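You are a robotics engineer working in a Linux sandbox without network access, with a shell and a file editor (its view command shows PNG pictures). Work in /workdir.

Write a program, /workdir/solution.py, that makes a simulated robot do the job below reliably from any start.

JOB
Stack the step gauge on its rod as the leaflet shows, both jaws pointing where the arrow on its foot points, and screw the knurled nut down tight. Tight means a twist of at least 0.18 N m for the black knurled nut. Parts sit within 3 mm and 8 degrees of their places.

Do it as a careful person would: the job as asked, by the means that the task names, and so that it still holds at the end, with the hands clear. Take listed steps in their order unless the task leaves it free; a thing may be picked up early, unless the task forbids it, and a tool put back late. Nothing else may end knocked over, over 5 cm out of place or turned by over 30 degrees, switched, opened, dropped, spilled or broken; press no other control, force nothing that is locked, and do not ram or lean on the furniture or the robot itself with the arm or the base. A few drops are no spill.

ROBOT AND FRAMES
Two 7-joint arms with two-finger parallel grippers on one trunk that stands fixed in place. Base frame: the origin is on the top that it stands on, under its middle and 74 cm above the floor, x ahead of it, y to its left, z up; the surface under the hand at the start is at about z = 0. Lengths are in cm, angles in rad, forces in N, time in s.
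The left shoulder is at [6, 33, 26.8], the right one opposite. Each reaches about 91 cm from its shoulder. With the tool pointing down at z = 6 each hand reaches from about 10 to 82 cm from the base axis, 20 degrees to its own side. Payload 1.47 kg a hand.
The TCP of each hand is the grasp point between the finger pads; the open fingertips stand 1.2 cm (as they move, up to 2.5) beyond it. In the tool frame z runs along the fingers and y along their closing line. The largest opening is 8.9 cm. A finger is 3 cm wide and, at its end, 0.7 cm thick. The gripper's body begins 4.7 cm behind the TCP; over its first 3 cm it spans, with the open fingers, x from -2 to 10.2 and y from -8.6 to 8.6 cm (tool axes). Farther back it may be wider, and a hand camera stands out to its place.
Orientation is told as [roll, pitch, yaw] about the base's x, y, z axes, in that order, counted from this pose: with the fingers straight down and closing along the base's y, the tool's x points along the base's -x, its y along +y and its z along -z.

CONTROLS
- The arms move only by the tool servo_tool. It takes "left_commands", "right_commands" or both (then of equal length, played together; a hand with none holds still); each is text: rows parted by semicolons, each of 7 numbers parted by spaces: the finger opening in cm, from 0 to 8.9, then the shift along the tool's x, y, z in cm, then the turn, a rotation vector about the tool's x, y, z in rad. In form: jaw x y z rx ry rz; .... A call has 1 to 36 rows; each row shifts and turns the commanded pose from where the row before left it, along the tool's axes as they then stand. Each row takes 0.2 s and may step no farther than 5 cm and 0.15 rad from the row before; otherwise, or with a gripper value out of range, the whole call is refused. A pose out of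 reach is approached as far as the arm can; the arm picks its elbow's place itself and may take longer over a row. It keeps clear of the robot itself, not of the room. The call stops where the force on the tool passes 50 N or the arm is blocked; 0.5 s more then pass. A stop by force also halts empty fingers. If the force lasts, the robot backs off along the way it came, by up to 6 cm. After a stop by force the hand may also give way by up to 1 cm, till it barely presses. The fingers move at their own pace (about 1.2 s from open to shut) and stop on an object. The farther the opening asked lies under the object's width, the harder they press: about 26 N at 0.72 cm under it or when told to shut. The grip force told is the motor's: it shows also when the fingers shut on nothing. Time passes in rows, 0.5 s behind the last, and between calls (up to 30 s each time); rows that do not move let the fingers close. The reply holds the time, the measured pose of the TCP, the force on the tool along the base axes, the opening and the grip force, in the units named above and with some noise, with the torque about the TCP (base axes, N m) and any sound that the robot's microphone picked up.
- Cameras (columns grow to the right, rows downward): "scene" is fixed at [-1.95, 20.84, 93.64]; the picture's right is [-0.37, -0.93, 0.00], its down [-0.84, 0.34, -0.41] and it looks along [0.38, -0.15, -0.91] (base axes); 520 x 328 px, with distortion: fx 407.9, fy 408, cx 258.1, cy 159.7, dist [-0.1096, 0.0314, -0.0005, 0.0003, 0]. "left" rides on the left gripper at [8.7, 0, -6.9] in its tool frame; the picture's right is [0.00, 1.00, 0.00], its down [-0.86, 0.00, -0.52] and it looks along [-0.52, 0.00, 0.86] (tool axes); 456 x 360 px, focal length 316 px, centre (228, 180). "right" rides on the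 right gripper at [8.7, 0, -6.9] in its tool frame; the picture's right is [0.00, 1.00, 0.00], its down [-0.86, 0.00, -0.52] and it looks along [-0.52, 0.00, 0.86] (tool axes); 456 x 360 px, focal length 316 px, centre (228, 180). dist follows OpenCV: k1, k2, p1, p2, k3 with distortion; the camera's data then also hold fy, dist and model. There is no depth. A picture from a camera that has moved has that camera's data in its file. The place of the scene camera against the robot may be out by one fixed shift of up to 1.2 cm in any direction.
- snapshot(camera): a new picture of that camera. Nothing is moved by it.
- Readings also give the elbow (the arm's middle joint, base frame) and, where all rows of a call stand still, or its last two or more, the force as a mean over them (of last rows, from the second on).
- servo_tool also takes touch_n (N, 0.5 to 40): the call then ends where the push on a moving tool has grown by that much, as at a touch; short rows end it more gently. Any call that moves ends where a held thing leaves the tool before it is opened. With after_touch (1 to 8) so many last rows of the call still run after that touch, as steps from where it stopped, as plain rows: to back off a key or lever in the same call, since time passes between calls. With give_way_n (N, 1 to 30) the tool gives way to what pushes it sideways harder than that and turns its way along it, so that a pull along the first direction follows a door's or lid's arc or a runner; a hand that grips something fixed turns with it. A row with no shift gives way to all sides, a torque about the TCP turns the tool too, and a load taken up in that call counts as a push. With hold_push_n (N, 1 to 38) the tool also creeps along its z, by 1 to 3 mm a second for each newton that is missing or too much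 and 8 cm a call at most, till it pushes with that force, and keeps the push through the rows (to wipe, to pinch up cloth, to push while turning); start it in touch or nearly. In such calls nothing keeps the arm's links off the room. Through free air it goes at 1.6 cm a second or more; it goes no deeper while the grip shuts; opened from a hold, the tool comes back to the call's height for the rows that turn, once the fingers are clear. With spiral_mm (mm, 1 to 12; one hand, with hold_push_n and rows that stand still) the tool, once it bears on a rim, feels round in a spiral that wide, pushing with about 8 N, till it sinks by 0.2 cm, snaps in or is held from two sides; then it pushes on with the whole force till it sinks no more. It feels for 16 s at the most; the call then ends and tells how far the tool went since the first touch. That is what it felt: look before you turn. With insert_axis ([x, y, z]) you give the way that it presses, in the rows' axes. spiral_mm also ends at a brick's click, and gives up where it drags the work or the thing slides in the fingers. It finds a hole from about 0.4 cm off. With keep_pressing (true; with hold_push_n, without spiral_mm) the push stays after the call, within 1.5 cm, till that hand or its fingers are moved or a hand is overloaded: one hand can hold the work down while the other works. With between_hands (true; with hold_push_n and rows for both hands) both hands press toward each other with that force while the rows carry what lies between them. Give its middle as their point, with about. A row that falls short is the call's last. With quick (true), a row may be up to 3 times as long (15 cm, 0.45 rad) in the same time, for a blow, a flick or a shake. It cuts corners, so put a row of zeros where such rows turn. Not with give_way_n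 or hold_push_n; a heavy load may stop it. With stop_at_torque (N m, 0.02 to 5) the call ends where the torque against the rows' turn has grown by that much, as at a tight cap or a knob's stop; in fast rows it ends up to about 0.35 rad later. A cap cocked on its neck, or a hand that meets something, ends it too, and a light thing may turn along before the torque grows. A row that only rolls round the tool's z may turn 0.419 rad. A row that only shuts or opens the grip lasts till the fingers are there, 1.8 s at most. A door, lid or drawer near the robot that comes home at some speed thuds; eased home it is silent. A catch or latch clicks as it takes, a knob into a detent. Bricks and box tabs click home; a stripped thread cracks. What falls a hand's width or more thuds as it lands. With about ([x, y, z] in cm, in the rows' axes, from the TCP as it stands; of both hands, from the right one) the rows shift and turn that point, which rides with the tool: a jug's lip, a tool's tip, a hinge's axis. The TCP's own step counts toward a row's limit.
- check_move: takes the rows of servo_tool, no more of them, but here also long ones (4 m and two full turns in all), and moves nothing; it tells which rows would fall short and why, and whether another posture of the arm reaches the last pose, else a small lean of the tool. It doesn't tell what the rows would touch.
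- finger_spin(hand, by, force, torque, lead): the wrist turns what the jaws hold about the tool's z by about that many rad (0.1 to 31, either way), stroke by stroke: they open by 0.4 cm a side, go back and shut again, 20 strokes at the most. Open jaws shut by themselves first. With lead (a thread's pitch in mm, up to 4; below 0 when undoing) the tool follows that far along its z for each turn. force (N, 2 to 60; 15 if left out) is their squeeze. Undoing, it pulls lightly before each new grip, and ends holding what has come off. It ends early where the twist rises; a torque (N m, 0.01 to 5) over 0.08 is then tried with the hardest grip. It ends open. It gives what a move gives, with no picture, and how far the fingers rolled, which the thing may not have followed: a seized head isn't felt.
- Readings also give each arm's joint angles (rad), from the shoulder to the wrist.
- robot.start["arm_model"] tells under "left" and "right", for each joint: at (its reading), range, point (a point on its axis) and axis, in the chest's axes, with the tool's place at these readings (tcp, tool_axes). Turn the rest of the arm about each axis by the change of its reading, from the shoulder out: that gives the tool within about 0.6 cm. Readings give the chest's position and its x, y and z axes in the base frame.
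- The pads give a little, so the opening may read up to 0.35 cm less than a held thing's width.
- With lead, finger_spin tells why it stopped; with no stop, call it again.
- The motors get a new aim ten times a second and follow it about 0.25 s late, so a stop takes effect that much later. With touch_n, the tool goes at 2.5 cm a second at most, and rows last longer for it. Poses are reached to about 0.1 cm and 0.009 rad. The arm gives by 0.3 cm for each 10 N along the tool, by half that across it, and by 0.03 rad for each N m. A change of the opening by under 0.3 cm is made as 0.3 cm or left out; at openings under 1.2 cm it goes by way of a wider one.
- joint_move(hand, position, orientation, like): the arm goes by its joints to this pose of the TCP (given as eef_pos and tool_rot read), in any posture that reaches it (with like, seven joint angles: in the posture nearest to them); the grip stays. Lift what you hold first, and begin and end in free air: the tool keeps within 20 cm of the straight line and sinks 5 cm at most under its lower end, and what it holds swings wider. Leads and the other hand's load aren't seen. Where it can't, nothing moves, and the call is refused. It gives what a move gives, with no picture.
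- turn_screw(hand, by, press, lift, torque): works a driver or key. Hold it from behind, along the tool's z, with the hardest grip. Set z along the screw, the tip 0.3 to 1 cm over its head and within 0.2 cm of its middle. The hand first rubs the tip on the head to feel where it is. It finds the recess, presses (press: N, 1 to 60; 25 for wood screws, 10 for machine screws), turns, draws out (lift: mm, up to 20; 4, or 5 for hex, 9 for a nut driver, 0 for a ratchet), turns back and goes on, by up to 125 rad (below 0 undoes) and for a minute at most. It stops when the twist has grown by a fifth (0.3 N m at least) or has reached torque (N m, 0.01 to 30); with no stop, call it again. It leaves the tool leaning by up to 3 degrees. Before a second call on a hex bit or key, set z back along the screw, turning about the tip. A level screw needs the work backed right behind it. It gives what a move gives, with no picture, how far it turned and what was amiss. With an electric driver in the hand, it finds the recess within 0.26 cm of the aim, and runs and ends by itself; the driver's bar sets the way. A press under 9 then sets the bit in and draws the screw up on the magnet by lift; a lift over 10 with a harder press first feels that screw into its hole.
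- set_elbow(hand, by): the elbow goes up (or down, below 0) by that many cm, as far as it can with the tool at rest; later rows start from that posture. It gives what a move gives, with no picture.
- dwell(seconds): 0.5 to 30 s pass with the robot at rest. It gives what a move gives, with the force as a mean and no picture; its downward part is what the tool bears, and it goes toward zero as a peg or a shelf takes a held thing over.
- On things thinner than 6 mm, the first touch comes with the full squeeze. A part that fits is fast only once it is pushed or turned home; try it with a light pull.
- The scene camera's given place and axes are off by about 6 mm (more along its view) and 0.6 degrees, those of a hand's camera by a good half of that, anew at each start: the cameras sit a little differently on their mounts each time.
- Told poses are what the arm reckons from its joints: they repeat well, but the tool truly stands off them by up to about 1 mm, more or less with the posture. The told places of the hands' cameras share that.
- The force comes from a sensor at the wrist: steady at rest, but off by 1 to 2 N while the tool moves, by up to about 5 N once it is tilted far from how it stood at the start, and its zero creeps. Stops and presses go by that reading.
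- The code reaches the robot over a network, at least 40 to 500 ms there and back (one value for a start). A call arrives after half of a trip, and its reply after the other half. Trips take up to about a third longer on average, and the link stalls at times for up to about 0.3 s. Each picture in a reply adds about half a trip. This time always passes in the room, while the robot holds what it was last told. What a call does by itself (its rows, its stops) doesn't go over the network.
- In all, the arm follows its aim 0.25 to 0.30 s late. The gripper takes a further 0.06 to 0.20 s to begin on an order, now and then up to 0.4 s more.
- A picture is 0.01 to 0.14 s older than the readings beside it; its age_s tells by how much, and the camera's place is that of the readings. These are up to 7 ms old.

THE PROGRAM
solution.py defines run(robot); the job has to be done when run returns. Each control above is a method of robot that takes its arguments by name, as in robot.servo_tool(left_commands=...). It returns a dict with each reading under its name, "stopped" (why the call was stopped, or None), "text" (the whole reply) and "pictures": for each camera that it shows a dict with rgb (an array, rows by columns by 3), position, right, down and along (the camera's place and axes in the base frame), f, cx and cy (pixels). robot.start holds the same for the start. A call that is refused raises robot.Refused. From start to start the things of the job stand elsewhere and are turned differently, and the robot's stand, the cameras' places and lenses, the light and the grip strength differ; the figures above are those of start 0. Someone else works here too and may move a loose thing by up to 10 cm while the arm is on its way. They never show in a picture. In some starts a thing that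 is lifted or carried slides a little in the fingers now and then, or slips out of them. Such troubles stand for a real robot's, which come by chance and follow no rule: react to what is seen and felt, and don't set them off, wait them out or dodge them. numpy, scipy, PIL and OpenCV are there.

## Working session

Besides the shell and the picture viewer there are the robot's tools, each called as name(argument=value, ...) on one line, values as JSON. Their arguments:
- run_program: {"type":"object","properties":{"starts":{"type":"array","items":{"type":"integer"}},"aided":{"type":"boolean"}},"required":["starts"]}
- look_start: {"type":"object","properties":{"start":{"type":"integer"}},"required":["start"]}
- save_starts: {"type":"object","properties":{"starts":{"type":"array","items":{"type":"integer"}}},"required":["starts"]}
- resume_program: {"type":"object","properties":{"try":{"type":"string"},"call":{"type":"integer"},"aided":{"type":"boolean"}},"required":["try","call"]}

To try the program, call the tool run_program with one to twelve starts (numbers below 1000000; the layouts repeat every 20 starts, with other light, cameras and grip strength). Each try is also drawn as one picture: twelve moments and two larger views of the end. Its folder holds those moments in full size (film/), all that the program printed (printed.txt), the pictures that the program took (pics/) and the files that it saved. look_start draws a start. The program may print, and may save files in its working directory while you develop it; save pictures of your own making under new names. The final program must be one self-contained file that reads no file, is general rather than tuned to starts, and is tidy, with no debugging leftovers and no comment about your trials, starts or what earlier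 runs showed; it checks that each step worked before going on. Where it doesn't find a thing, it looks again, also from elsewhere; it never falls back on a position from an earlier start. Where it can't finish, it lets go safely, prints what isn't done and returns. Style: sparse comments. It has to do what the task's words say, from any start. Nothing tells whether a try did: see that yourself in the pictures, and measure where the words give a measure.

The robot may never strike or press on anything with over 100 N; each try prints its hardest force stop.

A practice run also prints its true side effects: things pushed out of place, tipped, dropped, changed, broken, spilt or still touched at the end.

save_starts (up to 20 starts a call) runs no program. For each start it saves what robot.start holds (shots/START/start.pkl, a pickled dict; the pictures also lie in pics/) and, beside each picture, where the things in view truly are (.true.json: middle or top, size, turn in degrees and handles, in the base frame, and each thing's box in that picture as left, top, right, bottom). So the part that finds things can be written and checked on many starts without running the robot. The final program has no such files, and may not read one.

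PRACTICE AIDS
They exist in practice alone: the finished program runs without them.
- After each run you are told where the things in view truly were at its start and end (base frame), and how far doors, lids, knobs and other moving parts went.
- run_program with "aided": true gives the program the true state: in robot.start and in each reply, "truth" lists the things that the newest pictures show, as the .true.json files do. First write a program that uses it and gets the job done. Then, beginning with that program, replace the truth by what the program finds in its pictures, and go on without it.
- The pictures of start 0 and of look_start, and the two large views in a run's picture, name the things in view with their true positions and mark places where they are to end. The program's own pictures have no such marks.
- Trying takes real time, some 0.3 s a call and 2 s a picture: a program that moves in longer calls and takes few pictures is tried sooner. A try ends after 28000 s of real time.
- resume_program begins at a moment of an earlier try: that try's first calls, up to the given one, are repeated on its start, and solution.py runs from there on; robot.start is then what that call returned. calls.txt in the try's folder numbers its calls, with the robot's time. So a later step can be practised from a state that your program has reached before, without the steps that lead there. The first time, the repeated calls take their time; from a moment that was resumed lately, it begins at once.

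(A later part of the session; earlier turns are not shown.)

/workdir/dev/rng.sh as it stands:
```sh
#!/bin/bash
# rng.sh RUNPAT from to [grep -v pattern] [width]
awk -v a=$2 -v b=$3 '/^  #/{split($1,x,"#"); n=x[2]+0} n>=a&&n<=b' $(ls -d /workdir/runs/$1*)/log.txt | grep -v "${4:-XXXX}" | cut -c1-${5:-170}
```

run_program(starts=[240,300,301,302,303,304,305,306,307,308,309,310], aided=false)

```text
start 240: the program ran to its end; ended at 1101 s after 630 calls; force stops 0; side effects: none; picture: runs/029_start240/film.png
truly, at the start (base frame, cm): step gauge foot middle [34.2, 10.4, 7.3], turned -112.0 degrees; tall steel stacking block middle [42.8, 42.4, 1.2], turned -14.0 degrees; measuring jaw middle [42.2, -16.3, 0.5], turned 94.0 degrees; white ceramic stacking block middle [33.7, 36.4, 2.8], turned -25.0 degrees; grey carbide stacking block middle [43.6, 25.3, 2.3], turned 70.0 degrees; measuring jaw middle [26.8, -10.4, 2.3], turned -85.0 degrees; short steel stacking block middle [39.6, 32.4, 2.6], turned -138.0 degrees; blue thrust collar middle [31.5, -7.3, 2.3], turned 97.0 degrees; black knurled nut middle [33.0, -19.4, 2.6], turned -156.0 degrees; grey step gauge board middle [37.2, 30.3, 0.9], turned -77.0 degrees; beige step gauge board middle [31.5, -12.5, 0.9], turned -85.0 degrees; step gauge leaflet middle [59.0, 9.9, 13.3], turned -88.0 degrees
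truly, at the end (base frame, cm): step gauge foot middle [34.2, 10.4, 7.3], turned -112.0 degrees; tall steel stacking block middle [34.2, 10.3, 3.7], turned -112.0 degrees; measuring jaw middle [34.9, 12.2, 9.7], turned -112.0 degrees; white ceramic stacking block middle [34.2, 10.4, 7.2], turned 158.0 degrees; grey carbide stacking block middle [34.2, 10.4, 8.7], turned 158.0 degrees; measuring jaw middle [34.9, 12.2, 5.7], turned -112.0 degrees; short steel stacking block middle [34.1, 10.4, 10.9], turned 158.0 degrees; blue thrust collar middle [34.2, 10.4, 12.2], turned 18.0 degrees; black knurled nut middle [34.2, 10.4, 13.5], turned -81.0 degrees; yellow polishing cloth middle [10.0, -63.3, 1.9], its own corners [[4.5, -63.5, 0.1], [10.0, -71.5, 0.1], [15.1, -71.2, 0.5], [8.9, -49.4, 0.1]], 27% lying open
truly, parts that move: lot scanner power button slides from 0 (shut) to 3 (open) mm: -0 at the start, -0 to -0 on the way, -0 at the end

start 300: the program ran to its end; ended at 926 s after 499 calls; force stops 0; side effects: none; picture: runs/029_start300/film.png
truly, at the start (base frame, cm): step gauge foot middle [34.2, 10.4, 7.3], turned -112.0 degrees; tall steel stacking block middle [42.8, 42.4, 1.2], turned -14.0 degrees; measuring jaw middle [42.2, -16.3, 0.5], turned 94.0 degrees; white ceramic stacking block middle [33.7, 36.4, 2.8], turned -25.0 degrees; grey carbide stacking block middle [43.6, 25.3, 2.3], turned 70.0 degrees; measuring jaw middle [26.8, -10.4, 2.3], turned -85.0 degrees; short steel stacking block middle [39.6, 32.4, 2.6], turned -138.0 degrees; blue thrust collar middle [31.5, -7.3, 2.3], turned 97.0 degrees; black knurled nut middle [33.0, -19.4, 2.6], turned -156.0 degrees; beige step gauge board middle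 [31.5, -12.5, 0.9], turned -85.0 degrees; step gauge leaflet middle [59.0, 9.9, 13.3], turned -88.0 degrees; grey step gauge board middle [37.2, 30.3, 0.9], turned -77.0 degrees
truly, at the end (base frame, cm): step gauge foot middle [34.2, 10.4, 7.3], turned -112.0 degrees; tall steel stacking block middle [34.2, 10.3, 3.7], turned -111.0 degrees; measuring jaw middle [34.9, 12.2, 9.7], turned -112.0 degrees; white ceramic stacking block middle [34.2, 10.3, 7.2], turned 69.0 degrees; grey carbide stacking block middle [34.2, 10.4, 8.7], turned -22.0 degrees; measuring jaw middle [34.9, 12.2, 5.7], turned -112.0 degrees; short steel stacking block middle [34.2, 10.4, 10.9], turned 158.0 degrees; blue thrust collar middle [34.2, 10.3, 12.2], turned 100.0 degrees; black knurled nut middle [34.2, 10.4, 13.5], turned 22.0 degrees; yellow polishing cloth middle [10.0, -63.3, 1.9], its own corners [[4.5, -63.5, 0.1], [10.0, -71.5, 0.1], [15.1, -71.2, 0.5], [8.9, -49.4, 0.1]], 27% lying open

start 301: the program ran to its end; ended at 1063 s after 615 calls; force stops 0; side effects: none; picture: runs/029_start301/film.png
truly, at the start (base frame, cm): step gauge foot middle [26.7, 11.4, 7.3], turned 179.0 degrees; tall steel stacking block middle [28.4, 31.4, 3.3], turned -44.0 degrees; measuring jaw middle [35.1, -4.9, 2.3], turned 71.0 degrees; white ceramic stacking block middle [24.7, 37.9, 1.2], turned -162.0 degrees; grey carbide stacking block middle [31.9, 25.5, 2.3], turned 68.0 degrees; measuring jaw middle [26.6, -0.8, 2.3], turned -32.0 degrees; short steel stacking block middle [24.2, 24.1, 2.6], turned -170.0 degrees; blue thrust collar middle [22.2, -15.6, 1.2], turned -9.0 degrees; black knurled nut middle [17.1, -5.7, 1.4], turned -104.0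 degrees; step gauge leaflet middle [51.6, 3.0, 13.3], turned -82.0 degrees; grey step gauge board middle [23.6, 27.4, 0.9], turned -80.0 degrees; beige step gauge board middle [26.6, -7.5, 0.9], turned -105.0 degrees
truly, at the end (base frame, cm): step gauge foot middle [26.7, 11.4, 7.3], turned 179.0 degrees; tall steel stacking block middle [26.7, 11.5, 3.7], turned 89.0 degrees; measuring jaw middle [28.6, 11.3, 9.7], turned 179.0 degrees; white ceramic stacking block middle [26.7, 11.4, 7.2], turned 179.0 degrees; grey carbide stacking block middle [26.7, 11.4, 8.7], turned 179.0 degrees; measuring jaw middle [28.7, 11.4, 5.7], turned 179.0 degrees; short steel stacking block middle [26.7, 11.4, 10.9], turned 89.0 degrees; blue thrust collar middle [26.7, 11.4, 12.2], turned 51.0 degrees; black knurled nut middle [26.7, 11.4, 13.5], turned 9.0 degrees; yellow polishing cloth middle [5.0, -63.3, 1.9], its own corners [[-0.5, -63.5, 0.1], [5.0, -71.5, 0.1], [10.1, -71.2, 0.5], [3.9, -49.4, 0.1]], 27% lying open
truly, parts that move: lot scanner power button slides from 0 (shut) to 3 (open) mm: -0 at the start, -0 to -0 on the way, -0 at the end

start 302: the program ran to its end; ended at 1116 s after 660 calls; force stops 0; side effects: none; picture: runs/029_start302/film.png
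truly, at the start (base frame, cm): step gauge foot middle [34.0, 1.3, 7.3], turned 5.0 degrees; tall steel stacking block middle [40.6, 29.3, 3.3], turned 43.0 degrees; measuring jaw middle [37.6, -11.1, 2.3], turned -73.0 degrees; white ceramic stacking block middle [44.6, 16.6, 1.2], turned 59.0 degrees; grey carbide stacking block middle [24.8, 14.1, 1.3], turned 51.0 degrees; measuring jaw middle [28.0, -10.9, 2.3], turned 99.0 degrees; short steel stacking block middle [34.7, 28.6, 2.5], turned -73.0 degrees; blue thrust collar middle [35.4, -23.7, 2.3], turned -101.0 degrees; black knurled nut middle [22.7, -20.1, 1.4], turned 79.0 degrees; step gauge leaflet middle [58.0, -4.9, 13.3], turned -96.0 degrees; beige step gauge board middle [34.6, -15.5, 0.9], turned -107.0 degrees; grey step gauge board middle [33.6, 22.6, 0.9], turned -93.0 degrees
truly, at the end (base frame, cm): step gauge foot middle [34.0, 1.3, 7.3], turned 5.0 degrees; tall steel stacking block middle [34.0, 1.2, 3.7], turned -175.0 degrees; measuring jaw middle [32.0, 1.1, 5.7], turned 5.0 degrees; white ceramic stacking block middle [34.0, 1.3, 7.2], turned 5.0 degrees; grey carbide stacking block middle [34.0, 1.3, 8.7], turned -84.0 degrees; measuring jaw middle [32.0, 1.1, 9.7], turned 6.0 degrees; short steel stacking block middle [34.0, 1.3, 10.9], turned -175.0 degrees; blue thrust collar middle [34.0, 1.3, 12.2], turned 59.0 degrees; black knurled nut middle [34.0, 1.3, 13.5], turned 55.0 degrees; yellow polishing cloth middle [10.0, -68.3, 1.9], its own corners [[4.5, -68.5, 0.1], [10.0, -76.5, 0.1], [15.1, -76.2, 0.5], [8.9, -54.4, 0.1]], 27% lying open

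start 303: the program ran to its end; ended at 1070 s after 554 calls; force stops 0; side effects: none; picture: runs/029_start303/film.png
truly, at the start (base frame, cm): step gauge foot middle [34.2, -1.0, 7.3], turned -171.0 degrees; tall steel stacking block middle [42.8, 16.1, 1.2], turned 98.0 degrees; measuring jaw middle [41.9, -30.1, 1.3], turned 36.0 degrees; white ceramic stacking block middle [23.4, 18.1, 2.8], turned -148.0 degrees; grey carbide stacking block middle [34.4, 32.8, 0.5], turned 97.0 degrees; measuring jaw middle [31.2, -15.1, 2.3], turned -64.0 degrees; short steel stacking block middle [32.2, 21.4, 2.6], turned 41.0 degrees; blue thrust collar middle [24.6, -18.6, 2.3], turned 102.0 degrees; black knurled nut middle [32.7, -21.8, 2.6], turned 175.0 degrees; beige step gauge board middle [32.5, -22.4, 0.9], turned -84.0 degrees; step gauge leaflet middle [55.1, -2.9, 13.3], turned -93.0 degrees; grey step gauge board middle [30.9, 21.9, 0.9], turned -83.0 degrees
truly, at the end (base frame, cm): step gauge foot middle [26.5, -3.4, 7.3], turned -173.0 degrees; tall steel stacking block middle [26.5, -3.5, 3.7], turned -173.0 degrees; measuring jaw middle [28.4, -3.2, 9.7], turned -173.0 degrees; white ceramic stacking block middle [26.4, -3.4, 7.2], turned -83.0 degrees; grey carbide stacking block middle [26.4, -3.4, 8.7], turned 96.0 degrees; measuring jaw middle [28.4, -3.2, 5.7], turned -174.0 degrees; short steel stacking block middle [26.5, -3.4, 10.9], turned -173.0 degrees; blue thrust collar middle [26.5, -3.4, 12.2], turned -157.0 degrees; black knurled nut middle [26.5, -3.4, 13.5], turned -151.0 degrees; yellow polishing cloth middle [10.0, -73.3, 1.9], its own corners [[4.5, -73.5, 0.1], [10.0, -81.5, 0.1], [15.1, -81.2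, 0.5], [8.9, -59.4, 0.1]], 27% lying open

start 304: the program ran to its end; ended at 1076 s after 604 calls; force stops 0; side effects: none; picture: runs/029_start304/film.png
truly, at the start (base frame, cm): step gauge foot middle [23.5, 9.0, 7.3], turned -82.0 degrees; tall steel stacking block middle [28.9, 41.2, 1.2], turned -158.0 degrees; measuring jaw middle [34.5, -0.9, 2.3], turned -6.0 degrees; white ceramic stacking block middle [26.7, 18.9, 2.8], turned -24.0 degrees; grey carbide stacking block middle [31.2, 17.8, 0.5], turned 102.0 degrees; measuring jaw middle [39.8, -16.9, 1.8], turned 156.0 degrees; short steel stacking block middle [23.6, 31.9, 2.5], turned 79.0 degrees; blue thrust collar middle [21.0, -1.9, 1.1], turned -117.0 degrees; black knurled nut middle [27.5, -15.0, 2.6], turned -109.0 degrees; step gauge leaflet middle [55.4, 10.7, 13.3], turned -90.0 degrees; grey step gauge board middle [30.9, 29.0, 0.9], turned -67.0 degrees; beige step gauge board middle [30.5, -8.7, 0.9], turned -90.0 degrees; lot scanner power button middle [83.0, -11.5, 14.8], slid to -0.0 (shut 0.0, open 0.3)
truly, at the end (base frame, cm): step gauge foot middle [23.5, 9.0, 7.3], turned -82.0 degrees; tall steel stacking block middle [23.5, 9.0, 3.7], turned 8.0 degrees; measuring jaw middle [23.3, 11.0, 5.7], turned -82.0 degrees; white ceramic stacking block middle [23.6, 9.0, 7.2], turned -172.0 degrees; grey carbide stacking block middle [23.6, 9.0, 8.7], turned -82.0 degrees; measuring jaw middle [23.3, 11.0, 9.7], turned -82.0 degrees; short steel stacking block middle [23.6, 9.0, 10.9], turned 98.0 degrees; blue thrust collar middle [23.6, 9.0, 12.2], turned -179.0 degrees; black knurled nut middle [23.5, 9.0, 13.5], turned -28.0 degrees; yellow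 polishing cloth middle [5.0, -63.3, 1.9], its own corners [[-0.5, -63.5, 0.1], [5.0, -71.5, 0.1], [10.1, -71.2, 0.5], [3.9, -49.4, 0.1]], 27% lying open
truly, parts that move: lot scanner power button slides from 0 (shut) to 3 (open) mm: -0 at the start, -0 to -0 on the way, -0 at the end

start 305: the program ran to its end; ended at 994 s after 515 calls; force stops 0; side effects: none; picture: runs/029_start305/film.png
truly, at the start (base frame, cm): step gauge foot middle [26.1, 4.4, 7.3], turned 124.0 degrees; tall steel stacking block middle [27.1, 26.3, 3.3], turned -26.0 degrees; measuring jaw middle [34.2, -26.6, 2.3], turned 70.0 degrees; white ceramic stacking block middle [25.8, 31.3, 2.8], turned 155.0 degrees; grey carbide stacking block middle [33.7, 28.1, 2.3], turned -8.0 degrees; measuring jaw middle [28.7, -11.5, 2.3], turned 146.0 degrees; short steel stacking block middle [39.4, 32.6, 2.6], turned 31.0 degrees; blue thrust collar middle [24.8, -22.3, 1.1], turned 86.0 degrees; black knurled nut middle [40.9, -25.1, 2.6], turned -57.0 degrees; beige step gauge board middle [35.1, -18.7, 0.9], turned -102.0 degrees; grey step gauge board middle [32.2, 26.6, 0.9], turned -84.0 degrees; step gauge leaflet middle [59.2, 7.9, 13.3], turned -94.0 degrees
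truly, at the end (base frame, cm): step gauge foot middle [26.1, 4.4, 7.3], turned 124.0 degrees; tall steel stacking block middle [26.1, 4.4, 3.7], turned 34.0 degrees; measuring jaw middle [27.1, 2.7, 5.7], turned 123.0 degrees; white ceramic stacking block middle [26.0, 4.4, 7.2], turned -146.0 degrees; grey carbide stacking block middle [26.1, 4.4, 8.7], turned 34.0 degrees; measuring jaw middle [27.2, 2.8, 9.7], turned 125.0 degrees; short steel stacking block middle [26.1, 4.4, 10.9], turned -146.0 degrees; blue thrust collar middle [26.1, 4.3, 12.2], turned 151.0 degrees; black knurled nut middle [26.1, 4.4, 13.5], turned -15.0 degrees; yellow polishing cloth middle [10.1, -68.3, 1.9], its own corners [[4.5, -68.5, 0.1], [10.0, -76.5, 0.1], [15.1, -76.2, 0.5], [9.0, -54.4, 0.1]], 27% lying open

start 306: the program ran to its end; ended at 1263 s after 578 calls; force stops 0; side effects: none; picture: runs/029_start306/film.png
truly, at the start (base frame, cm): step gauge foot middle [31.6, 7.2, 7.3], turned 25.0 degrees; tall steel stacking block middle [30.9, 23.0, 3.3], turned -165.0 degrees; measuring jaw middle [38.1, -8.1, 2.3], turned 148.0 degrees; white ceramic stacking block middle [18.7, 36.2, 1.2], turned 99.0 degrees; grey carbide stacking block middle [29.5, 28.8, 2.3], turned -23.0 degrees; measuring jaw middle [47.0, -7.8, 0.5], turned -94.0 degrees; short steel stacking block middle [36.6, 29.0, 2.6], turned 72.0 degrees; blue thrust collar middle [43.9, -17.8, 2.3], turned -83.0 degrees; black knurled nut middle [28.4, -20.0, 2.6], turned 75.0 degrees; beige step gauge board middle [36.0, -11.9, 0.9], turned -90.0 degrees; step gauge leaflet middle [51.7, 19.3, 13.3], turned -93.0 degrees; grey step gauge board middle [29.3, 30.3, 0.9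], turned -86.0 degrees
truly, at the end (base frame, cm): step gauge foot middle [31.6, 7.2, 7.3], turned 25.0 degrees; tall steel stacking block middle [31.6, 7.3, 3.7], turned -155.0 degrees; measuring jaw middle [29.8, 6.4, 9.7], turned 25.0 degrees; white ceramic stacking block middle [31.6, 7.2, 7.2], turned -154.0 degrees; grey carbide stacking block middle [31.6, 7.2, 8.7], turned 115.0 degrees; measuring jaw middle [29.8, 6.4, 5.7], turned 25.0 degrees; short steel stacking block middle [31.6, 7.3, 10.9], turned 25.0 degrees; blue thrust collar middle [31.6, 7.2, 12.2], turned -1.0 degrees; black knurled nut middle [31.6, 7.2, 13.5], turned 28.0 degrees; yellow polishing cloth middle [10.1, -63.3, 1.9], its own corners [[4.5, -63.5, 0.1], [10.0, -71.5, 0.1], [15.1, -71.2, 0.5], [9.0, -49.4, 0.1]], 27% lying open

start 307: the program ran to its end; ended at 1285 s after 646 calls; force stops 0; side effects: none; picture: runs/029_start307/film.png
truly, at the start (base frame, cm): step gauge foot middle [21.2, 2.8, 7.3], turned -111.0 degrees; tall steel stacking block middle [29.0, 29.5, 3.3], turned -167.0 degrees; measuring jaw middle [36.4, -22.5, 1.5], turned 110.0 degrees; white ceramic stacking block middle [20.4, 29.7, 2.8], turned -51.0 degrees; grey carbide stacking block middle [27.0, 16.0, 1.2], turned -111.0 degrees; measuring jaw middle [24.2, -24.4, 0.5], turned -175.0 degrees; short steel stacking block middle [38.4, 27.6, 0.8], turned 113.0 degrees; blue thrust collar middle [27.0, -13.8, 2.3], turned 116.0 degrees; black knurled nut middle [32.7, -11.3, 2.6], turned -101.0 degrees; step gauge leaflet middle [50.1, 10.2, 13.3], turned -89.0 degrees; beige step gauge board middle [26.8, -15.0, 0.9], turned -86.0 degrees; grey step gauge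 board middle [27.4, 25.1, 0.9], turned -87.0 degrees
truly, at the end (base frame, cm): step gauge foot middle [21.2, 2.8, 7.3], turned -111.0 degrees; tall steel stacking block middle [21.2, 2.8, 3.7], turned 69.0 degrees; measuring jaw middle [21.9, 4.7, 9.7], turned -111.0 degrees; white ceramic stacking block middle [21.2, 2.8, 7.2], turned 159.0 degrees; grey carbide stacking block middle [21.2, 2.8, 8.7], turned 69.0 degrees; measuring jaw middle [21.9, 4.7, 5.7], turned -110.0 degrees; short steel stacking block middle [21.2, 2.8, 10.9], turned 70.0 degrees; blue thrust collar middle [21.2, 2.9, 12.2], turned -90.0 degrees; black knurled nut middle [21.2, 2.8, 13.5], turned 66.0 degrees; yellow polishing cloth middle [5.0, -68.3, 1.9], its own corners [[-0.5, -68.5, 0.1], [5.0, -76.5, 0.1], [10.1, -76.2, 0.5], [3.9, -54.4, 0.1]], 27% lying open

start 308: the program ran to its end; ended at 1030 s after 591 calls; force stops 0; side effects: none; picture: runs/029_start308/film.png
truly, at the start (base frame, cm): step gauge foot middle [29.4, 2.1, 7.3], turned -132.0 degrees; tall steel stacking block middle [29.7, 28.2, 3.3], turned 13.0 degrees; measuring jaw middle [30.3, -24.1, 2.3], turned -144.0 degrees; white ceramic stacking block middle [21.3, 18.3, 1.9], turned -120.0 degrees; grey carbide stacking block middle [32.0, 34.4, 2.3], turned -57.0 degrees; measuring jaw middle [19.7, -19.1, 1.9], turned 173.0 degrees; short steel stacking block middle [39.6, 23.6, 1.2], turned 62.0 degrees; blue thrust collar middle [29.3, -14.2, 2.3], turned 33.0 degrees; black knurled nut middle [19.0, -25.3, 1.3], turned 87.0 degrees; step gauge leaflet middle [52.1, -3.9, 13.3], turned -97.0 degrees; grey step gauge board middle [29.0, 26.7, 0.9], turned -77.0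 degrees; beige step gauge board middle [28.8, -17.9, 0.9], turned -94.0 degrees
truly, at the end (base frame, cm): step gauge foot middle [29.4, 2.1, 7.3], turned -132.0 degrees; tall steel stacking block middle [29.4, 2.1, 3.7], turned 138.0 degrees; measuring jaw middle [30.8, 3.5, 5.7], turned -133.0 degrees; white ceramic stacking block middle [29.4, 2.1, 7.2], turned -132.0 degrees; grey carbide stacking block middle [29.4, 2.1, 8.7], turned -42.0 degrees; measuring jaw middle [30.8, 3.5, 9.7], turned -133.0 degrees; short steel stacking block middle [29.4, 2.1, 10.9], turned -43.0 degrees; blue thrust collar middle [29.4, 2.1, 12.2], turned 101.0 degrees; black knurled nut middle [29.4, 2.1, 13.5], turned -6.0 degrees; yellow polishing cloth middle [5.0, -68.3, 1.9], its own corners [[-0.5, -68.5, 0.1], [5.0, -76.5, 0.1], [10.1, -76.2, 0.5], [3.9, -54.4, 0.1]], 27% lying open

start 309: the program ran to its end; ended at 1224 s after 669 calls; force stops 0; side effects: none; picture: runs/029_start309/film.png
truly, at the start (base frame, cm): step gauge foot middle [30.3, 9.1, 7.3], turned -97.0 degrees; tall steel stacking block middle [39.8, 30.2, 1.2], turned 7.0 degrees; measuring jaw middle [40.2, -16.3, 2.3], turned 74.0 degrees; white ceramic stacking block middle [26.5, 20.6, 2.8], turned 35.0 degrees; grey carbide stacking block middle [33.1, 26.4, 2.3], turned -66.0 degrees; measuring jaw middle [35.9, -9.1, 2.3], turned -87.0 degrees; short steel stacking block middle [35.6, 19.1, 2.6], turned 143.0 degrees; blue thrust collar middle [24.4, -10.5, 1.1], turned 79.0 degrees; black knurled nut middle [28.2, -1.4, 1.4], turned 167.0 degrees; grey step gauge board middle [30.0, 26.6, 0.9], turned -86.0 degrees; step gauge leaflet middle [56.3,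 5.8, 13.3], turned -95.0 degrees; beige step gauge board middle [32.8, -12.1, 0.9], turned -98.0 degrees
truly, at the end (base frame, cm): step gauge foot middle [30.3, 9.1, 7.3], turned -97.0 degrees; tall steel stacking block middle [30.3, 9.1, 3.7], turned 173.0 degrees; measuring jaw middle [30.6, 11.0, 5.7], turned -98.0 degrees; white ceramic stacking block middle [30.3, 9.1, 7.2], turned 173.0 degrees; grey carbide stacking block middle [30.3, 9.1, 8.7], turned -7.0 degrees; measuring jaw middle [30.6, 11.0, 9.7], turned -98.0 degrees; short steel stacking block middle [30.3, 9.1, 10.9], turned -97.0 degrees; blue thrust collar middle [30.3, 9.1, 12.2], turned -9.0 degrees; black knurled nut middle [30.3, 9.1, 13.5], turned 135.0 degrees; yellow polishing cloth middle [10.0, -63.3, 1.9], its own corners [[4.5, -63.5, 0.1], [10.0, -71.5, 0.1], [15.1, -71.2, 0.5], [8.9, -49.4, 0.1]], 27% lying open

start 310: the program ran to its end; ended at 1094 s after 657 calls; force stops 0; side effects: none; picture: runs/029_start310/film.png
truly, at the start (base frame, cm): step gauge foot middle [35.0, 9.7, 7.3], turned -162.0 degrees; tall steel stacking block middle [33.2, 32.6, 3.3], turned -30.0 degrees; measuring jaw middle [41.8, -14.2, 1.8], turned 116.0 degrees; white ceramic stacking block middle [24.0, 39.0, 1.2], turned -18.0 degrees; grey carbide stacking block middle [20.5, 29.6, 1.2], turned -96.0 degrees; measuring jaw middle [31.1, -7.8, 2.3], turned -162.0 degrees; short steel stacking block middle [40.1, 32.9, 1.2], turned 16.0 degrees; blue thrust collar middle [29.9, -21.1, 2.3], turned -73.0 degrees; black knurled nut middle [22.8, -19.9, 1.4], turned 159.0 degrees; step gauge leaflet middle [56.8, 1.9, 13.3], turned -93.0 degrees; beige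 step gauge board middle [32.3, -13.9, 0.9], turned -111.0 degrees; grey step gauge board middle [29.0, 27.6, 0.9], turned -97.0 degrees
truly, at the end (base frame, cm): step gauge foot middle [35.0, 9.7, 7.3], turned -162.0 degrees; tall steel stacking block middle [35.0, 9.8, 3.7], turned 18.0 degrees; measuring jaw middle [36.9, 10.3, 9.7], turned -163.0 degrees; white ceramic stacking block middle [35.1, 9.7, 7.2], turned -163.0 degrees; grey carbide stacking block middle [35.1, 9.7, 8.7], turned -72.0 degrees; measuring jaw middle [36.9, 10.3, 5.7], turned -162.0 degrees; short steel stacking block middle [35.0, 9.7, 10.9], turned -163.0 degrees; blue thrust collar middle [35.1, 9.8, 12.2], turned -137.0 degrees; black knurled nut middle [35.0, 9.7, 13.5], turned 93.0 degrees; yellow polishing cloth middle [10.0, -63.3, 1.9], its own corners [[4.5, -63.5, 0.1], [10.0, -71.5, 0.1], [15.1, -71.2, 0.5], [8.9, -49.4, 0.1]], 27% lying open
```

```bash
cd /workdir; python3 dev/sm.py 029 | cut -c1-400; for d in runs/029*; do echo $d $(cat $d/printed.txt) $(grep -o "torque asked[^;]*" $d/log.txt | tail -1); done; grep "finge" runs/029_start300/log.txt | cut -c1-420
```

```text
240 SURVEY | 30L60 M SLID#63 s ok | jawR0 M SLID#121 s ok | 20L-20 !#164[20 mm ceramic block is not where it was] SURVEY | 20L-20. | 10L0 !#266[10 mm carbide block has slipped out] SURVEY | 10L0 M SLID#324 s ok | jawR0 L0 Rx2 SLID#390 | jawR0. | 15L0. | collarR0. | nutR0. END 8 104.56936633
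300 SURVEY | 30L60 M SLID#64 s ok | jawR0. | 20L-20. | 10L0. | jawR0 L0 | jawR0 M SLID#289 s ok | 15L0. | collarR0. | nutR0. END 8 67.053733872
301 SURVEY | 30R20. | jawR0. | 20L-30 L60 | 20L0. | 10L0. | jawR0 M SLID#292 s ok | 15L30 M R s ok | collarR14 L60 R SLID#432 | collarR0. | nutR40 L40 | nutR-10 L60 | nutR0. END 8 75.818107124
302 SURVEY | 30L30. | jawR0 M SLID#113 s ok | 20L60 M SLID#173 s ok | 10L46 M R SLID#230 sx2 (0.60 0.17) !#287[10 mm carbide block stops 0.6 cm off its seat] M (0.19 0.11) | jawR0 M SLID#356 s ok | 15L0 M SLID#416 s ok | collarR0. | nutR30 L30 | nutR60 M !#533[nut has slipped out] SURVEY | nutR0. END 8 87.035624095
303 !#37[foot was not seen clearly] SURVEY | 30R60. | jawR0. | 20L-20. | 10L10. | jawR50 L0 | jawR0. | 15L0. | collarL0. | nutR0. END 8 67.624003095
304 SURVEY | 30L-30 L60 | 30L30. | jawR0. | 20L19 M R s ok | 10L0 !#251[fingers missed 10 mm carbide block] SURVEY | 10L0. | jawR3. | 15L30. | collarR0 L60 | collarR0. | nutR0. END 8 98.067940358
305 SURVEY R | 30L20. | jawL0. | 20L-20. | 10L0. | jawR0. | 15L0. | collarR10 L60 | collarR0. | nutR0. END 8 80.801966919
306 SURVEY !#45[30 mm steel block is not where it was] SURVEY | 30L30. | jawR-10 L-10 | jawR0. | 20L60 M R s ok | 10L10. | jawR0. | 15L0. | collarR0. | nutR14. END 8 118.022061605
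307 SURVEY | 30L30 L30 | 30L20. DRAG#123 | jawL0. | 20L20 !#202[fingers missed 20 mm ceramic block] SURVEY | 20L20. | 10L30 L-30 | 10L0. | jawR0 !#374[fingers missed jaw] SURVEY | jawR0. | 15L0. | collarR0. | nutR0. END 8 135.622485754
308 SURVEY | 30L20. | jawL0. R | 20L20 L-30 | 20L-20. | 10L-10. | jawR34 L50 | jawR0. | 15L40 L-30 | 15L0. | collarR0. | nutR27 L60 | nutR0. END 8 83.683710709
309 SURVEY | 30L-30 L60 SLID#59 | 30L20. | jawR0 M SLID#135 s ok | 20L-20 M SLID#194 s ok | 10L10 M SLID#243 SLID#245 s ok | jawR0. | 15L0. | collarR10 L60 | collarR0. | nutR0 !#463[nut has slipped out] SURVEY | nutL50 L-30 | nutR-10 !#549[nut has slipped out] SURVEY | nutR0. END 8 82.878282978
310 SURVEY | 30L30. | jawR0. | 20L60. | 10L60 L0 R | 10L0. | jawR15 L-10 | jawR0 !#331[jaw has slipped out] SURVEY | jawR0. | 15L50 L-20 | 15L0. | collarR0. | nutR-30 L-30 | nutR60. END 8 84.571144811
runs/029_start240 torque asked for {'fingers rolled': 0.646, 'strokes': 2}
runs/029_start300 torque asked for {'fingers rolled': 0.698, 'strokes': 2}
runs/029_start301 torque asked for {'fingers rolled': 0.628, 'strokes': 2}
runs/029_start302 torque asked for {'fingers rolled': 0.698, 'strokes': 2}
runs/029_start303 torque asked for {'fingers rolled': 1.571, 'strokes': 4}
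runs/029_start304 torque asked for {'fingers rolled': 0.82, 'strokes': 2}
runs/029_start305 torque asked for {'fingers rolled': 0.646, 'strokes': 2}
runs/029_start306 torque asked for {'fingers rolled': 0.716, 'strokes': 2}
runs/029_start307 torque asked for {'fingers rolled': 0.646, 'strokes': 2}
runs/029_start308 torque asked for {'fingers rolled': 0.698, 'strokes': 2}
runs/029_start309 torque asked for {'fingers rolled': 0.646, 'strokes': 2}
runs/029_start310 torque asked for {'fingers rolled': 0.82, 'strokes': 2}
  #471 738s finge l [34.04, 10.4, 15.31] [-0.005, 0.005, -0.171] F [-0.5, 0.8, 0.1] T [-0.13, -0.09, -0.01] w 4.14 0.0  {'fingers rolled': 7.505, 'strokes': 3} 
  #474 778s finge l [34.08, 10.47, 15.44] [-0.007, -0.002, 1.751] F [-0.1, 0.9, -0.1] T [-0.14, -0.03, -0.01] w 4.14 0.0  {'fingers rolled': 7.505, 'strokes': 4} 
  #477 810s finge l [34.09, 10.39, 15.29] [-0.009, -0.005, 0.534] F [-0.1, 0.7, 0.1] T [-0.1, -0.03, -0.01] w 4.14 0.2  {'fingers rolled': 7.505, 'strokes': 4} 
  #480 850s finge l [34.07, 10.39, 15.33] [-0.009, -0.009, 2.457] F [-0.6, 0.7, 0.5] T [-0.12, -0.1, -0.01] w 4.22 0.0  {'fingers rolled': 7.505, 'strokes': 4} 
  #483 883s finge l [34.07, 10.38, 15.22] [-0.003, 0.002, 1.237] F [-0.4, 0.7, 0.3] T [-0.1, -0.06, -0.01] w 4.22 0.0  {'fingers rolled': 7.505, 'strokes': 4} 
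  #486 901s finge l [34.09, 10.38, 15.5] [-0.005, 0.002, 1.173] F [-0.6, 0.6, 0.5] T [-0.09, -0.09, -0.01] w 4.25 0.1 the twist at the wrist rose to the torque asked for {'fingers rolled': 0.698, 'strokes': 2} 
```

View /workdir/runs/029_start303/film.png

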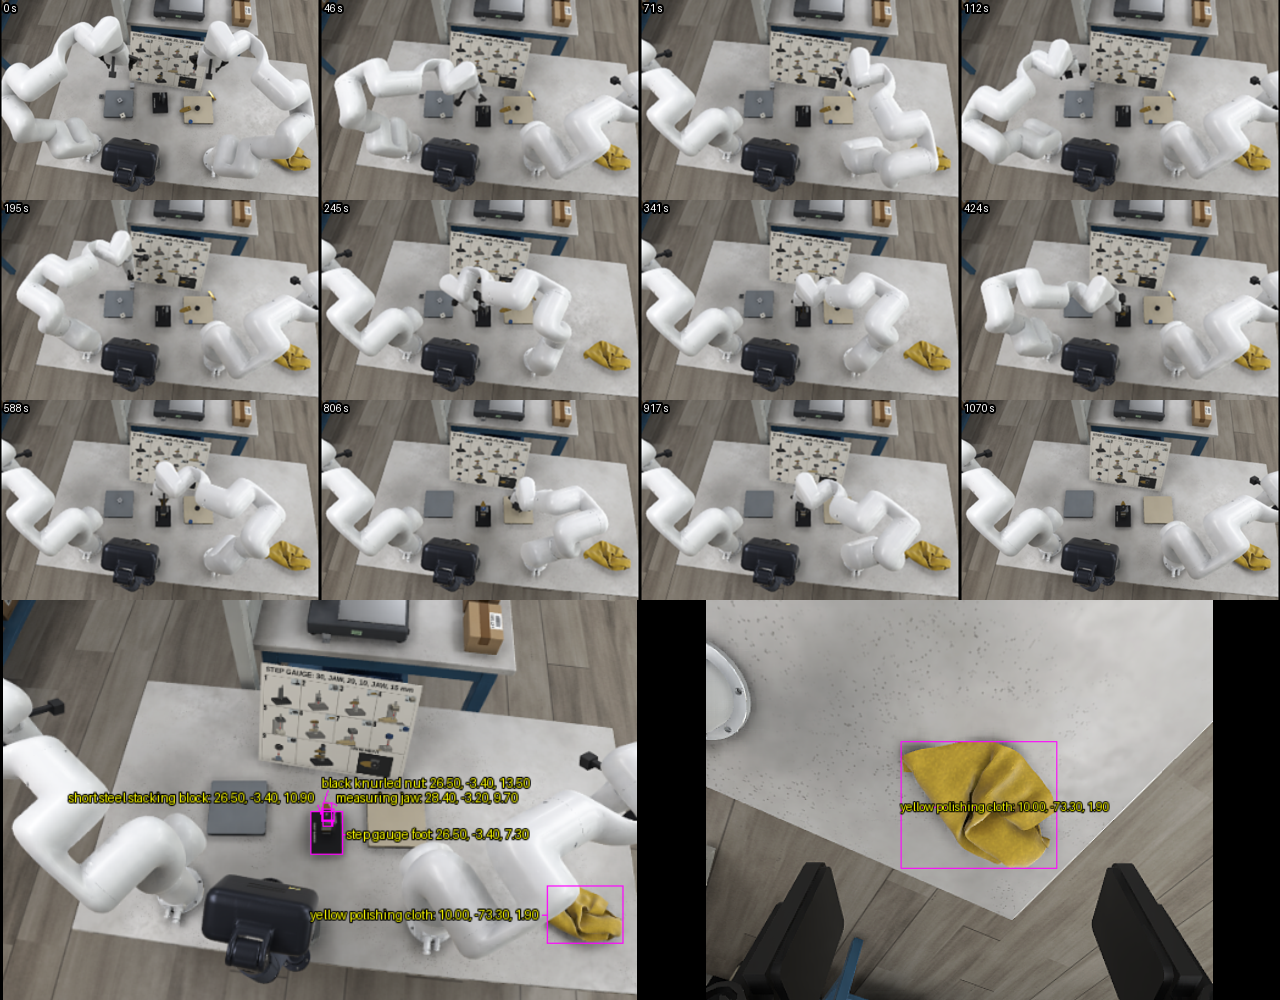

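```bash
cd /workdir; dev/rng.sh 029_start303 1 37 'snap' 130 | head -40; dev/rng.sh 029_start304 240 251 'xxx' 220; dev/rng.sh 029_start304 252 300 'servo\|joint\|snap' 150 | head -14;  dev/rng.sh 029_start307 190 202 'xxx' 220; dev/rng.sh 029_start307 203 250 'servo\|joint\|snap' 150 | head -14
```

```text
  #1 1s servo l [33.94, 17.34, 38.05] [0.0, -0.001, 0.0] F [0.1, 0.0, -0.3] T [0.0, 0.01, 0.0] w 8.88 0.1   
  #2 3s servo r [33.96, -21.38, 38.05] [0.0, -0.003, -0.002] F [0.3, -0.2, 0.1] T [0.03, 0.05, 0.0] w 8.88 0.0   
  #3 6s joint l [23.97, 60.03, 36.0] [0.003, 0.003, 2.598] F [0.1, -0.2, -0.1] T [0.04, 0.0, -0.01] w 8.88 0.0   dq 0.05
  #4 8s joint r [29.16, -16.0, 41.49] [-0.002, 0.328, -0.002] F [-0.1, -0.4, -0.1] T [0.06, -0.01, -0.02] w 8.88 0.0   dq 0.01
  #6 11s joint r [23.89, -60.02, 35.98] [-0.003, 0.005, -2.601] F [0.3, -0.1, 0.2] T [0.02, 0.04, 0.0] w 8.88 0.1   dq 0.06
  #7 14s joint l [29.13, 15.93, 41.49] [0.0, 0.333, -0.006] F [0.4, -0.2, -0.3] T [0.03, 0.04, -0.02] w 8.88 0.1   dq 0.00
fixtures [31.4, 83.0, 1.4, 1.8]
  #9 23s joint l [28.79, 27.29, 24.17] [-0.005, 0.122, -1.234] F [0.0, -0.2, 0.1] T [0.04, 0.0, -0.01] w 8.88 0.0   dq 0.00
  #11 29s joint l [25.12, 19.43, 24.1] [0.002, 0.12, 0.368] F [0.2, 0.0, -0.1] T [-0.02, 0.04, -0.01] w 8.88 0.0   dq 0.02
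  #13 32s joint l [32.85, 15.88, 24.11] [0.003, 0.124, 1.922] F [-0.1, 0.2, -0.2] T [-0.04, -0.03, 0.0] w 8.88 0.1   dq 0.01
  #15 35s joint l [36.48, 23.69, 24.13] [0.004, 0.124, -2.782] F [0.1, 0.0, -0.3] T [0.0, 0.0, -0.01] w 8.88 0.0   dq 0.01
  #17 37s joint l [36.9, 15.02, 23.06] [-0.002, -0.119, -2.211] F [0.1, -0.1, -0.2] T [-0.01, 0.02, 0.0] w 8.88 0.0   dq 0.04
  #18 39s joint l [37.4, 3.22, 21.14] [0.0, -0.119, -2.213] F [-0.2, -0.1, 0.0] T [-0.01, -0.03, -0.01] w 8.88 0.0   dq 0.07
  #20 46s joint l [29.87, 1.91, 21.06] [0.0, -0.12, -0.609] F [0.1, -0.1, -0.3] T [0.0, 0.0, 0.01] w 8.88 0.1   dq 0.00
  #22 48s joint l [29.88, 1.93, 22.99] [0.0, -0.12, -0.609] F [0.0, 0.3, -0.2] T [-0.03, -0.02, -0.01] w 8.88 0.0   dq 0.00
  #23 50s joint l [42.59, 34.99, 29.58] [-0.039, -0.047, 1.011] F [0.1, 0.1, -0.2] T [-0.01, 0.0, -0.01] w 8.88 0.1   dq 0.01
  #24 53s joint l [23.98, 59.98, 35.96] [0.0, 0.002, 2.602] F [0.2, -0.1, -0.2] T [0.02, 0.02, -0.01] w 8.88 0.0   dq 0.05
  #25 58s joint r [30.04, -27.97, 24.1] [-0.002, 0.127, 1.187] F [0.3, 0.4, 0.1] T [-0.06, 0.04, 0.0] w 8.88 0.0   dq 0.02
  #27 64s joint r [26.81, -19.96, 24.08] [-0.002, 0.126, -0.42] F [0.1, -0.1, 0.0] T [0.02, 0.01, 0.0] w 8.88 0.1   dq 0.03
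  #29 68s joint r [34.62, -16.77, 24.17] [0.0, 0.122, -1.97] F [0.0, -0.1, 0.2] T [0.0, 0.0, 0.0] w 8.88 0.0   dq 0.01
  #31 70s joint r [37.89, -24.81, 24.12] [0.002, 0.122, 2.73] F [0.0, 0.3, 0.1] T [-0.04, 0.0, -0.01] w 8.88 0.1   dq 0.01
  #33 73s joint r [36.84, -8.86, 23.0] [0.0, -0.124, -2.208] F [0.1, 0.0, 0.1] T [0.01, 0.0, 0.0] w 8.88 0.0   dq 0.04
  #34 74s joint r [37.31, 3.17, 21.06] [0.0, -0.122, -2.211] F [0.0, 0.2, 0.0] T [-0.02, -0.01, 0.01] w 8.88 0.1   dq 0.06
  #36 78s joint r [29.72, 1.97, 20.99] [-0.004, -0.121, -0.611] F [-0.1, 0.3, 0.3] T [-0.04, -0.01, 0.0] w 8.88 0.0   dq 0.00
foot share 0.16
TROUBLE the foot was not seen clearly
  #240 snapshot left
  #241 391s joint l [35.62, 15.43, 20.53] [-0.001, 0.0, 0.244] F [-0.1, 0.0, -0.5] T [0.0, -0.01, -0.02] w 8.84 0.0   dq 0.03
  #242 393s joint l [31.12, 17.84, 9.44] [0.002, 0.019, 1.814] F [-0.1, 0.1, 0.0] T [-0.01, 0.0, -0.02] w 8.84 0.0   dq 0.02
  #243 snapshot left
inspect 10 mm c [31.27 17.81  0.5 ] t0 score 10.9 0.87 2 {'nut': -0.4, 'colla': -3.4, '15 mm': 7.1}
pick 10 mm carbide block left lean 0 [ 0.  -0.6  2.2] 2.4 2.4
  #244 397s servo l [31.11, 17.84, 9.44] [0.002, 0.019, 1.812] F [0.1, 0.1, -0.1] T [0.0, 0.02, -0.02] w 3.24 0.1   
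  #245 401s joint l [31.28, 17.16, 8.67] [0.0, 0.0, -1.377] F [-0.4, 0.3, 0.0] T [-0.03, -0.05, -0.01] w 3.24 0.1   dq 0.02
  #246 snapshot left
hover 10 mm c [31.24 17.85  0.5 ] t0 score 10.5 0.85 10.6 0.89 [-0.03  0.02  0.  ]
  #247 402s servo l [31.34, 17.26, 8.65] [0.0, 0.0, -1.379] F [-0.2, 0.3, 0.0] T [-0.04, -0.03, -0.01] w 3.24 0.1   
  #248 406s servo l [31.3, 17.24, 2.63] [0.0, 0.002, -1.379] F [0.0, -0.1, -0.1] T [0.03, 0.01, -0.02] w 3.24 0.1   
  #249 408s servo l [31.3, 17.25, 2.7] [0.0, 0.002, -1.379] F [-0.1, -0.1, -0.3] T [0.03, -0.01, -0.02] w 1.64 0.1   
  #250 409s servo l [31.3, 17.24, 2.69] [0.0, 0.002, -1.379] F [-0.2, -0.1, -0.4] T [0.03, -0.03, -0.02] w 3.24 0.0   
  #251 410s servo l [31.24, 17.3, 8.69] [0.002, 0.0, -1.379] F [-0.2, 0.1, -0.3] T [-0.01, -0.03, 0.0] w 3.24 0.0   
TROUBLE the fingers missed the 10 mm carbide block
fixtures [30.0, 73.0, 1.6, 2.1]
foot share 0.82
lens [array([-0.07,  0.05, -0.39]), array([ 0.23,  0.03, -0.31])]
survey foot [23.54  9.03  7.3 ]  score 30.0 0.00
survey jaw [ 39.68 -17.13   1.77] t25 score 11.3 0.80
survey 15 mm s [23.61 31.96  2.55] t0 score 10.2 0.76
survey 10 mm c [36.03  9.69  0.5 ] t0 score 10.8 0.82
survey collar [20.92 -2.07  1.09] t90 score 4.7 0.74
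survey nut [ 27.46 -15.12   2.6 ] t0 score 9.7 0.86
inspect 10 mm c [36.08  9.94  0.5 ] t0 score 11.4 0.90 2 {'nut': -0.7, 'colla': -3.4, '15 mm': 9.1}
pick 10 mm carbide block left lean 0 [0.6 0.  2.2] 2.4 2.4
  #190 366s joint l [22.03, 26.95, 18.97] [-0.002, -0.426, 2.128] F [-0.6, 0.1, 0.4] T [-0.04, -0.1, 0.02] w 8.84 0.0   dq 0.01
  #191 367s joint l [24.63, 28.62, 17.2] [-0.002, 0.019, 2.915] F [0.4, 0.5, 0.2] T [-0.08, 0.08, 0.01] w 8.84 0.0   dq 0.06
  #192 snapshot left
inspect 20 mm c [20.36 29.75  2.8 ] t0 score 11.2 0.88 2 {'10 mm': 3.5, 'colla': -3.0, 'nut': -4.8, '15 mm': 7.3}
pick 20 mm ceramic block left lean 20 [ 0.   -1.46  2.28] 2.4 2.4
  #193 373s servo l [24.63, 28.64, 17.19] [-0.002, 0.019, 2.913] F [0.2, 0.4, 0.4] T [-0.06, 0.05, 0.01] w 3.25 0.0   
  #194 374s joint l [24.68, 28.69, 22.97] [-0.004, 0.021, 2.913] F [0.0, 0.3, 0.9] T [-0.03, 0.01, 0.0] w 3.25 0.0   dq 0.07
  #195 377s joint l [21.3, 28.64, 22.96] [-0.002, 0.351, -0.889] F [-0.3, 0.1, 0.7] T [-0.05, -0.07, 0.05] w 3.25 0.0   dq 0.03
  #196 379s joint l [21.27, 28.65, 11.04] [-0.002, 0.351, -0.886] F [-0.2, 0.2, 0.4] T [-0.06, -0.05, 0.06] w 3.25 0.1   dq 0.02
  #197 snapshot left
hover 20 mm c [20.37 29.74  2.8 ] t0 score 10.8 0.89 9.6 0.92 [ 0.   -0.01  0.  ]
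  #198 380s servo l [21.27, 28.58, 11.09] [-0.002, 0.349, -0.887] F [-0.3, 0.0, 0.5] T [-0.04, -0.06, 0.05] w 3.25 0.1   
  #199 384s servo l [21.26, 28.54, 5.07] [-0.002, 0.349, -0.887] F [-0.1, -0.1, 1.0] T [-0.03, -0.04, 0.05] w 3.25 0.1   
  #200 385s servo l [21.25, 28.54, 5.07] [-0.002, 0.349, -0.887] F [-0.2, 0.0, 0.8] T [-0.04, -0.06, 0.05] w 1.56 0.1   
  #201 386s servo l [21.25, 28.54, 5.07] [-0.002, 0.349, -0.887] F [-0.3, -0.1, 0.8] T [-0.03, -0.07, 0.05] w 3.25 0.0   
  #202 388s servo l [21.25, 28.58, 11.17] [-0.001, 0.347, -0.887] F [-0.1, 0.4, 0.5] T [-0.08, -0.04, 0.06] w 3.25 0.1   
TROUBLE the fingers missed the 20 mm ceramic block
fixtures [34.0, 81.4, 1.4, 1.8]
foot share 0.86
lens [array([-0.13, -0.23,  0.1 ]), array([ 0.2 , -0.03, -0.33])]
survey foot [21.25  2.81  7.3 ]  score 34.0 0.00
survey jaw [ 36.39 -22.65   1.39] t45 score 10.7 0.74
survey collar [ 27.   -13.94   2.3 ] t0 score 8.1 0.87
survey 20 mm c [26.43 25.41  2.8 ] t0 score 10.6 0.87
survey 15 mm s [38.29 27.64  0.75] t0 score 11.6 0.84
survey nut [ 32.75 -11.42   2.6 ] t0 score 9.3 0.84
survey 10 mm c [26.97 15.99  1.2 ] t90 score 8.1 0.78
inspect 20 mm c [26.47 25.44  2.8 ] t0 score 9.2 0.84 2 {'10 mm': -0.5, 'colla': -3.9, 'nut': -6.8, '15 mm': 7.1}
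pick 20 mm ceramic block left lean 20 [ 0.   -1.46  2.28] 2.4 2.4
```

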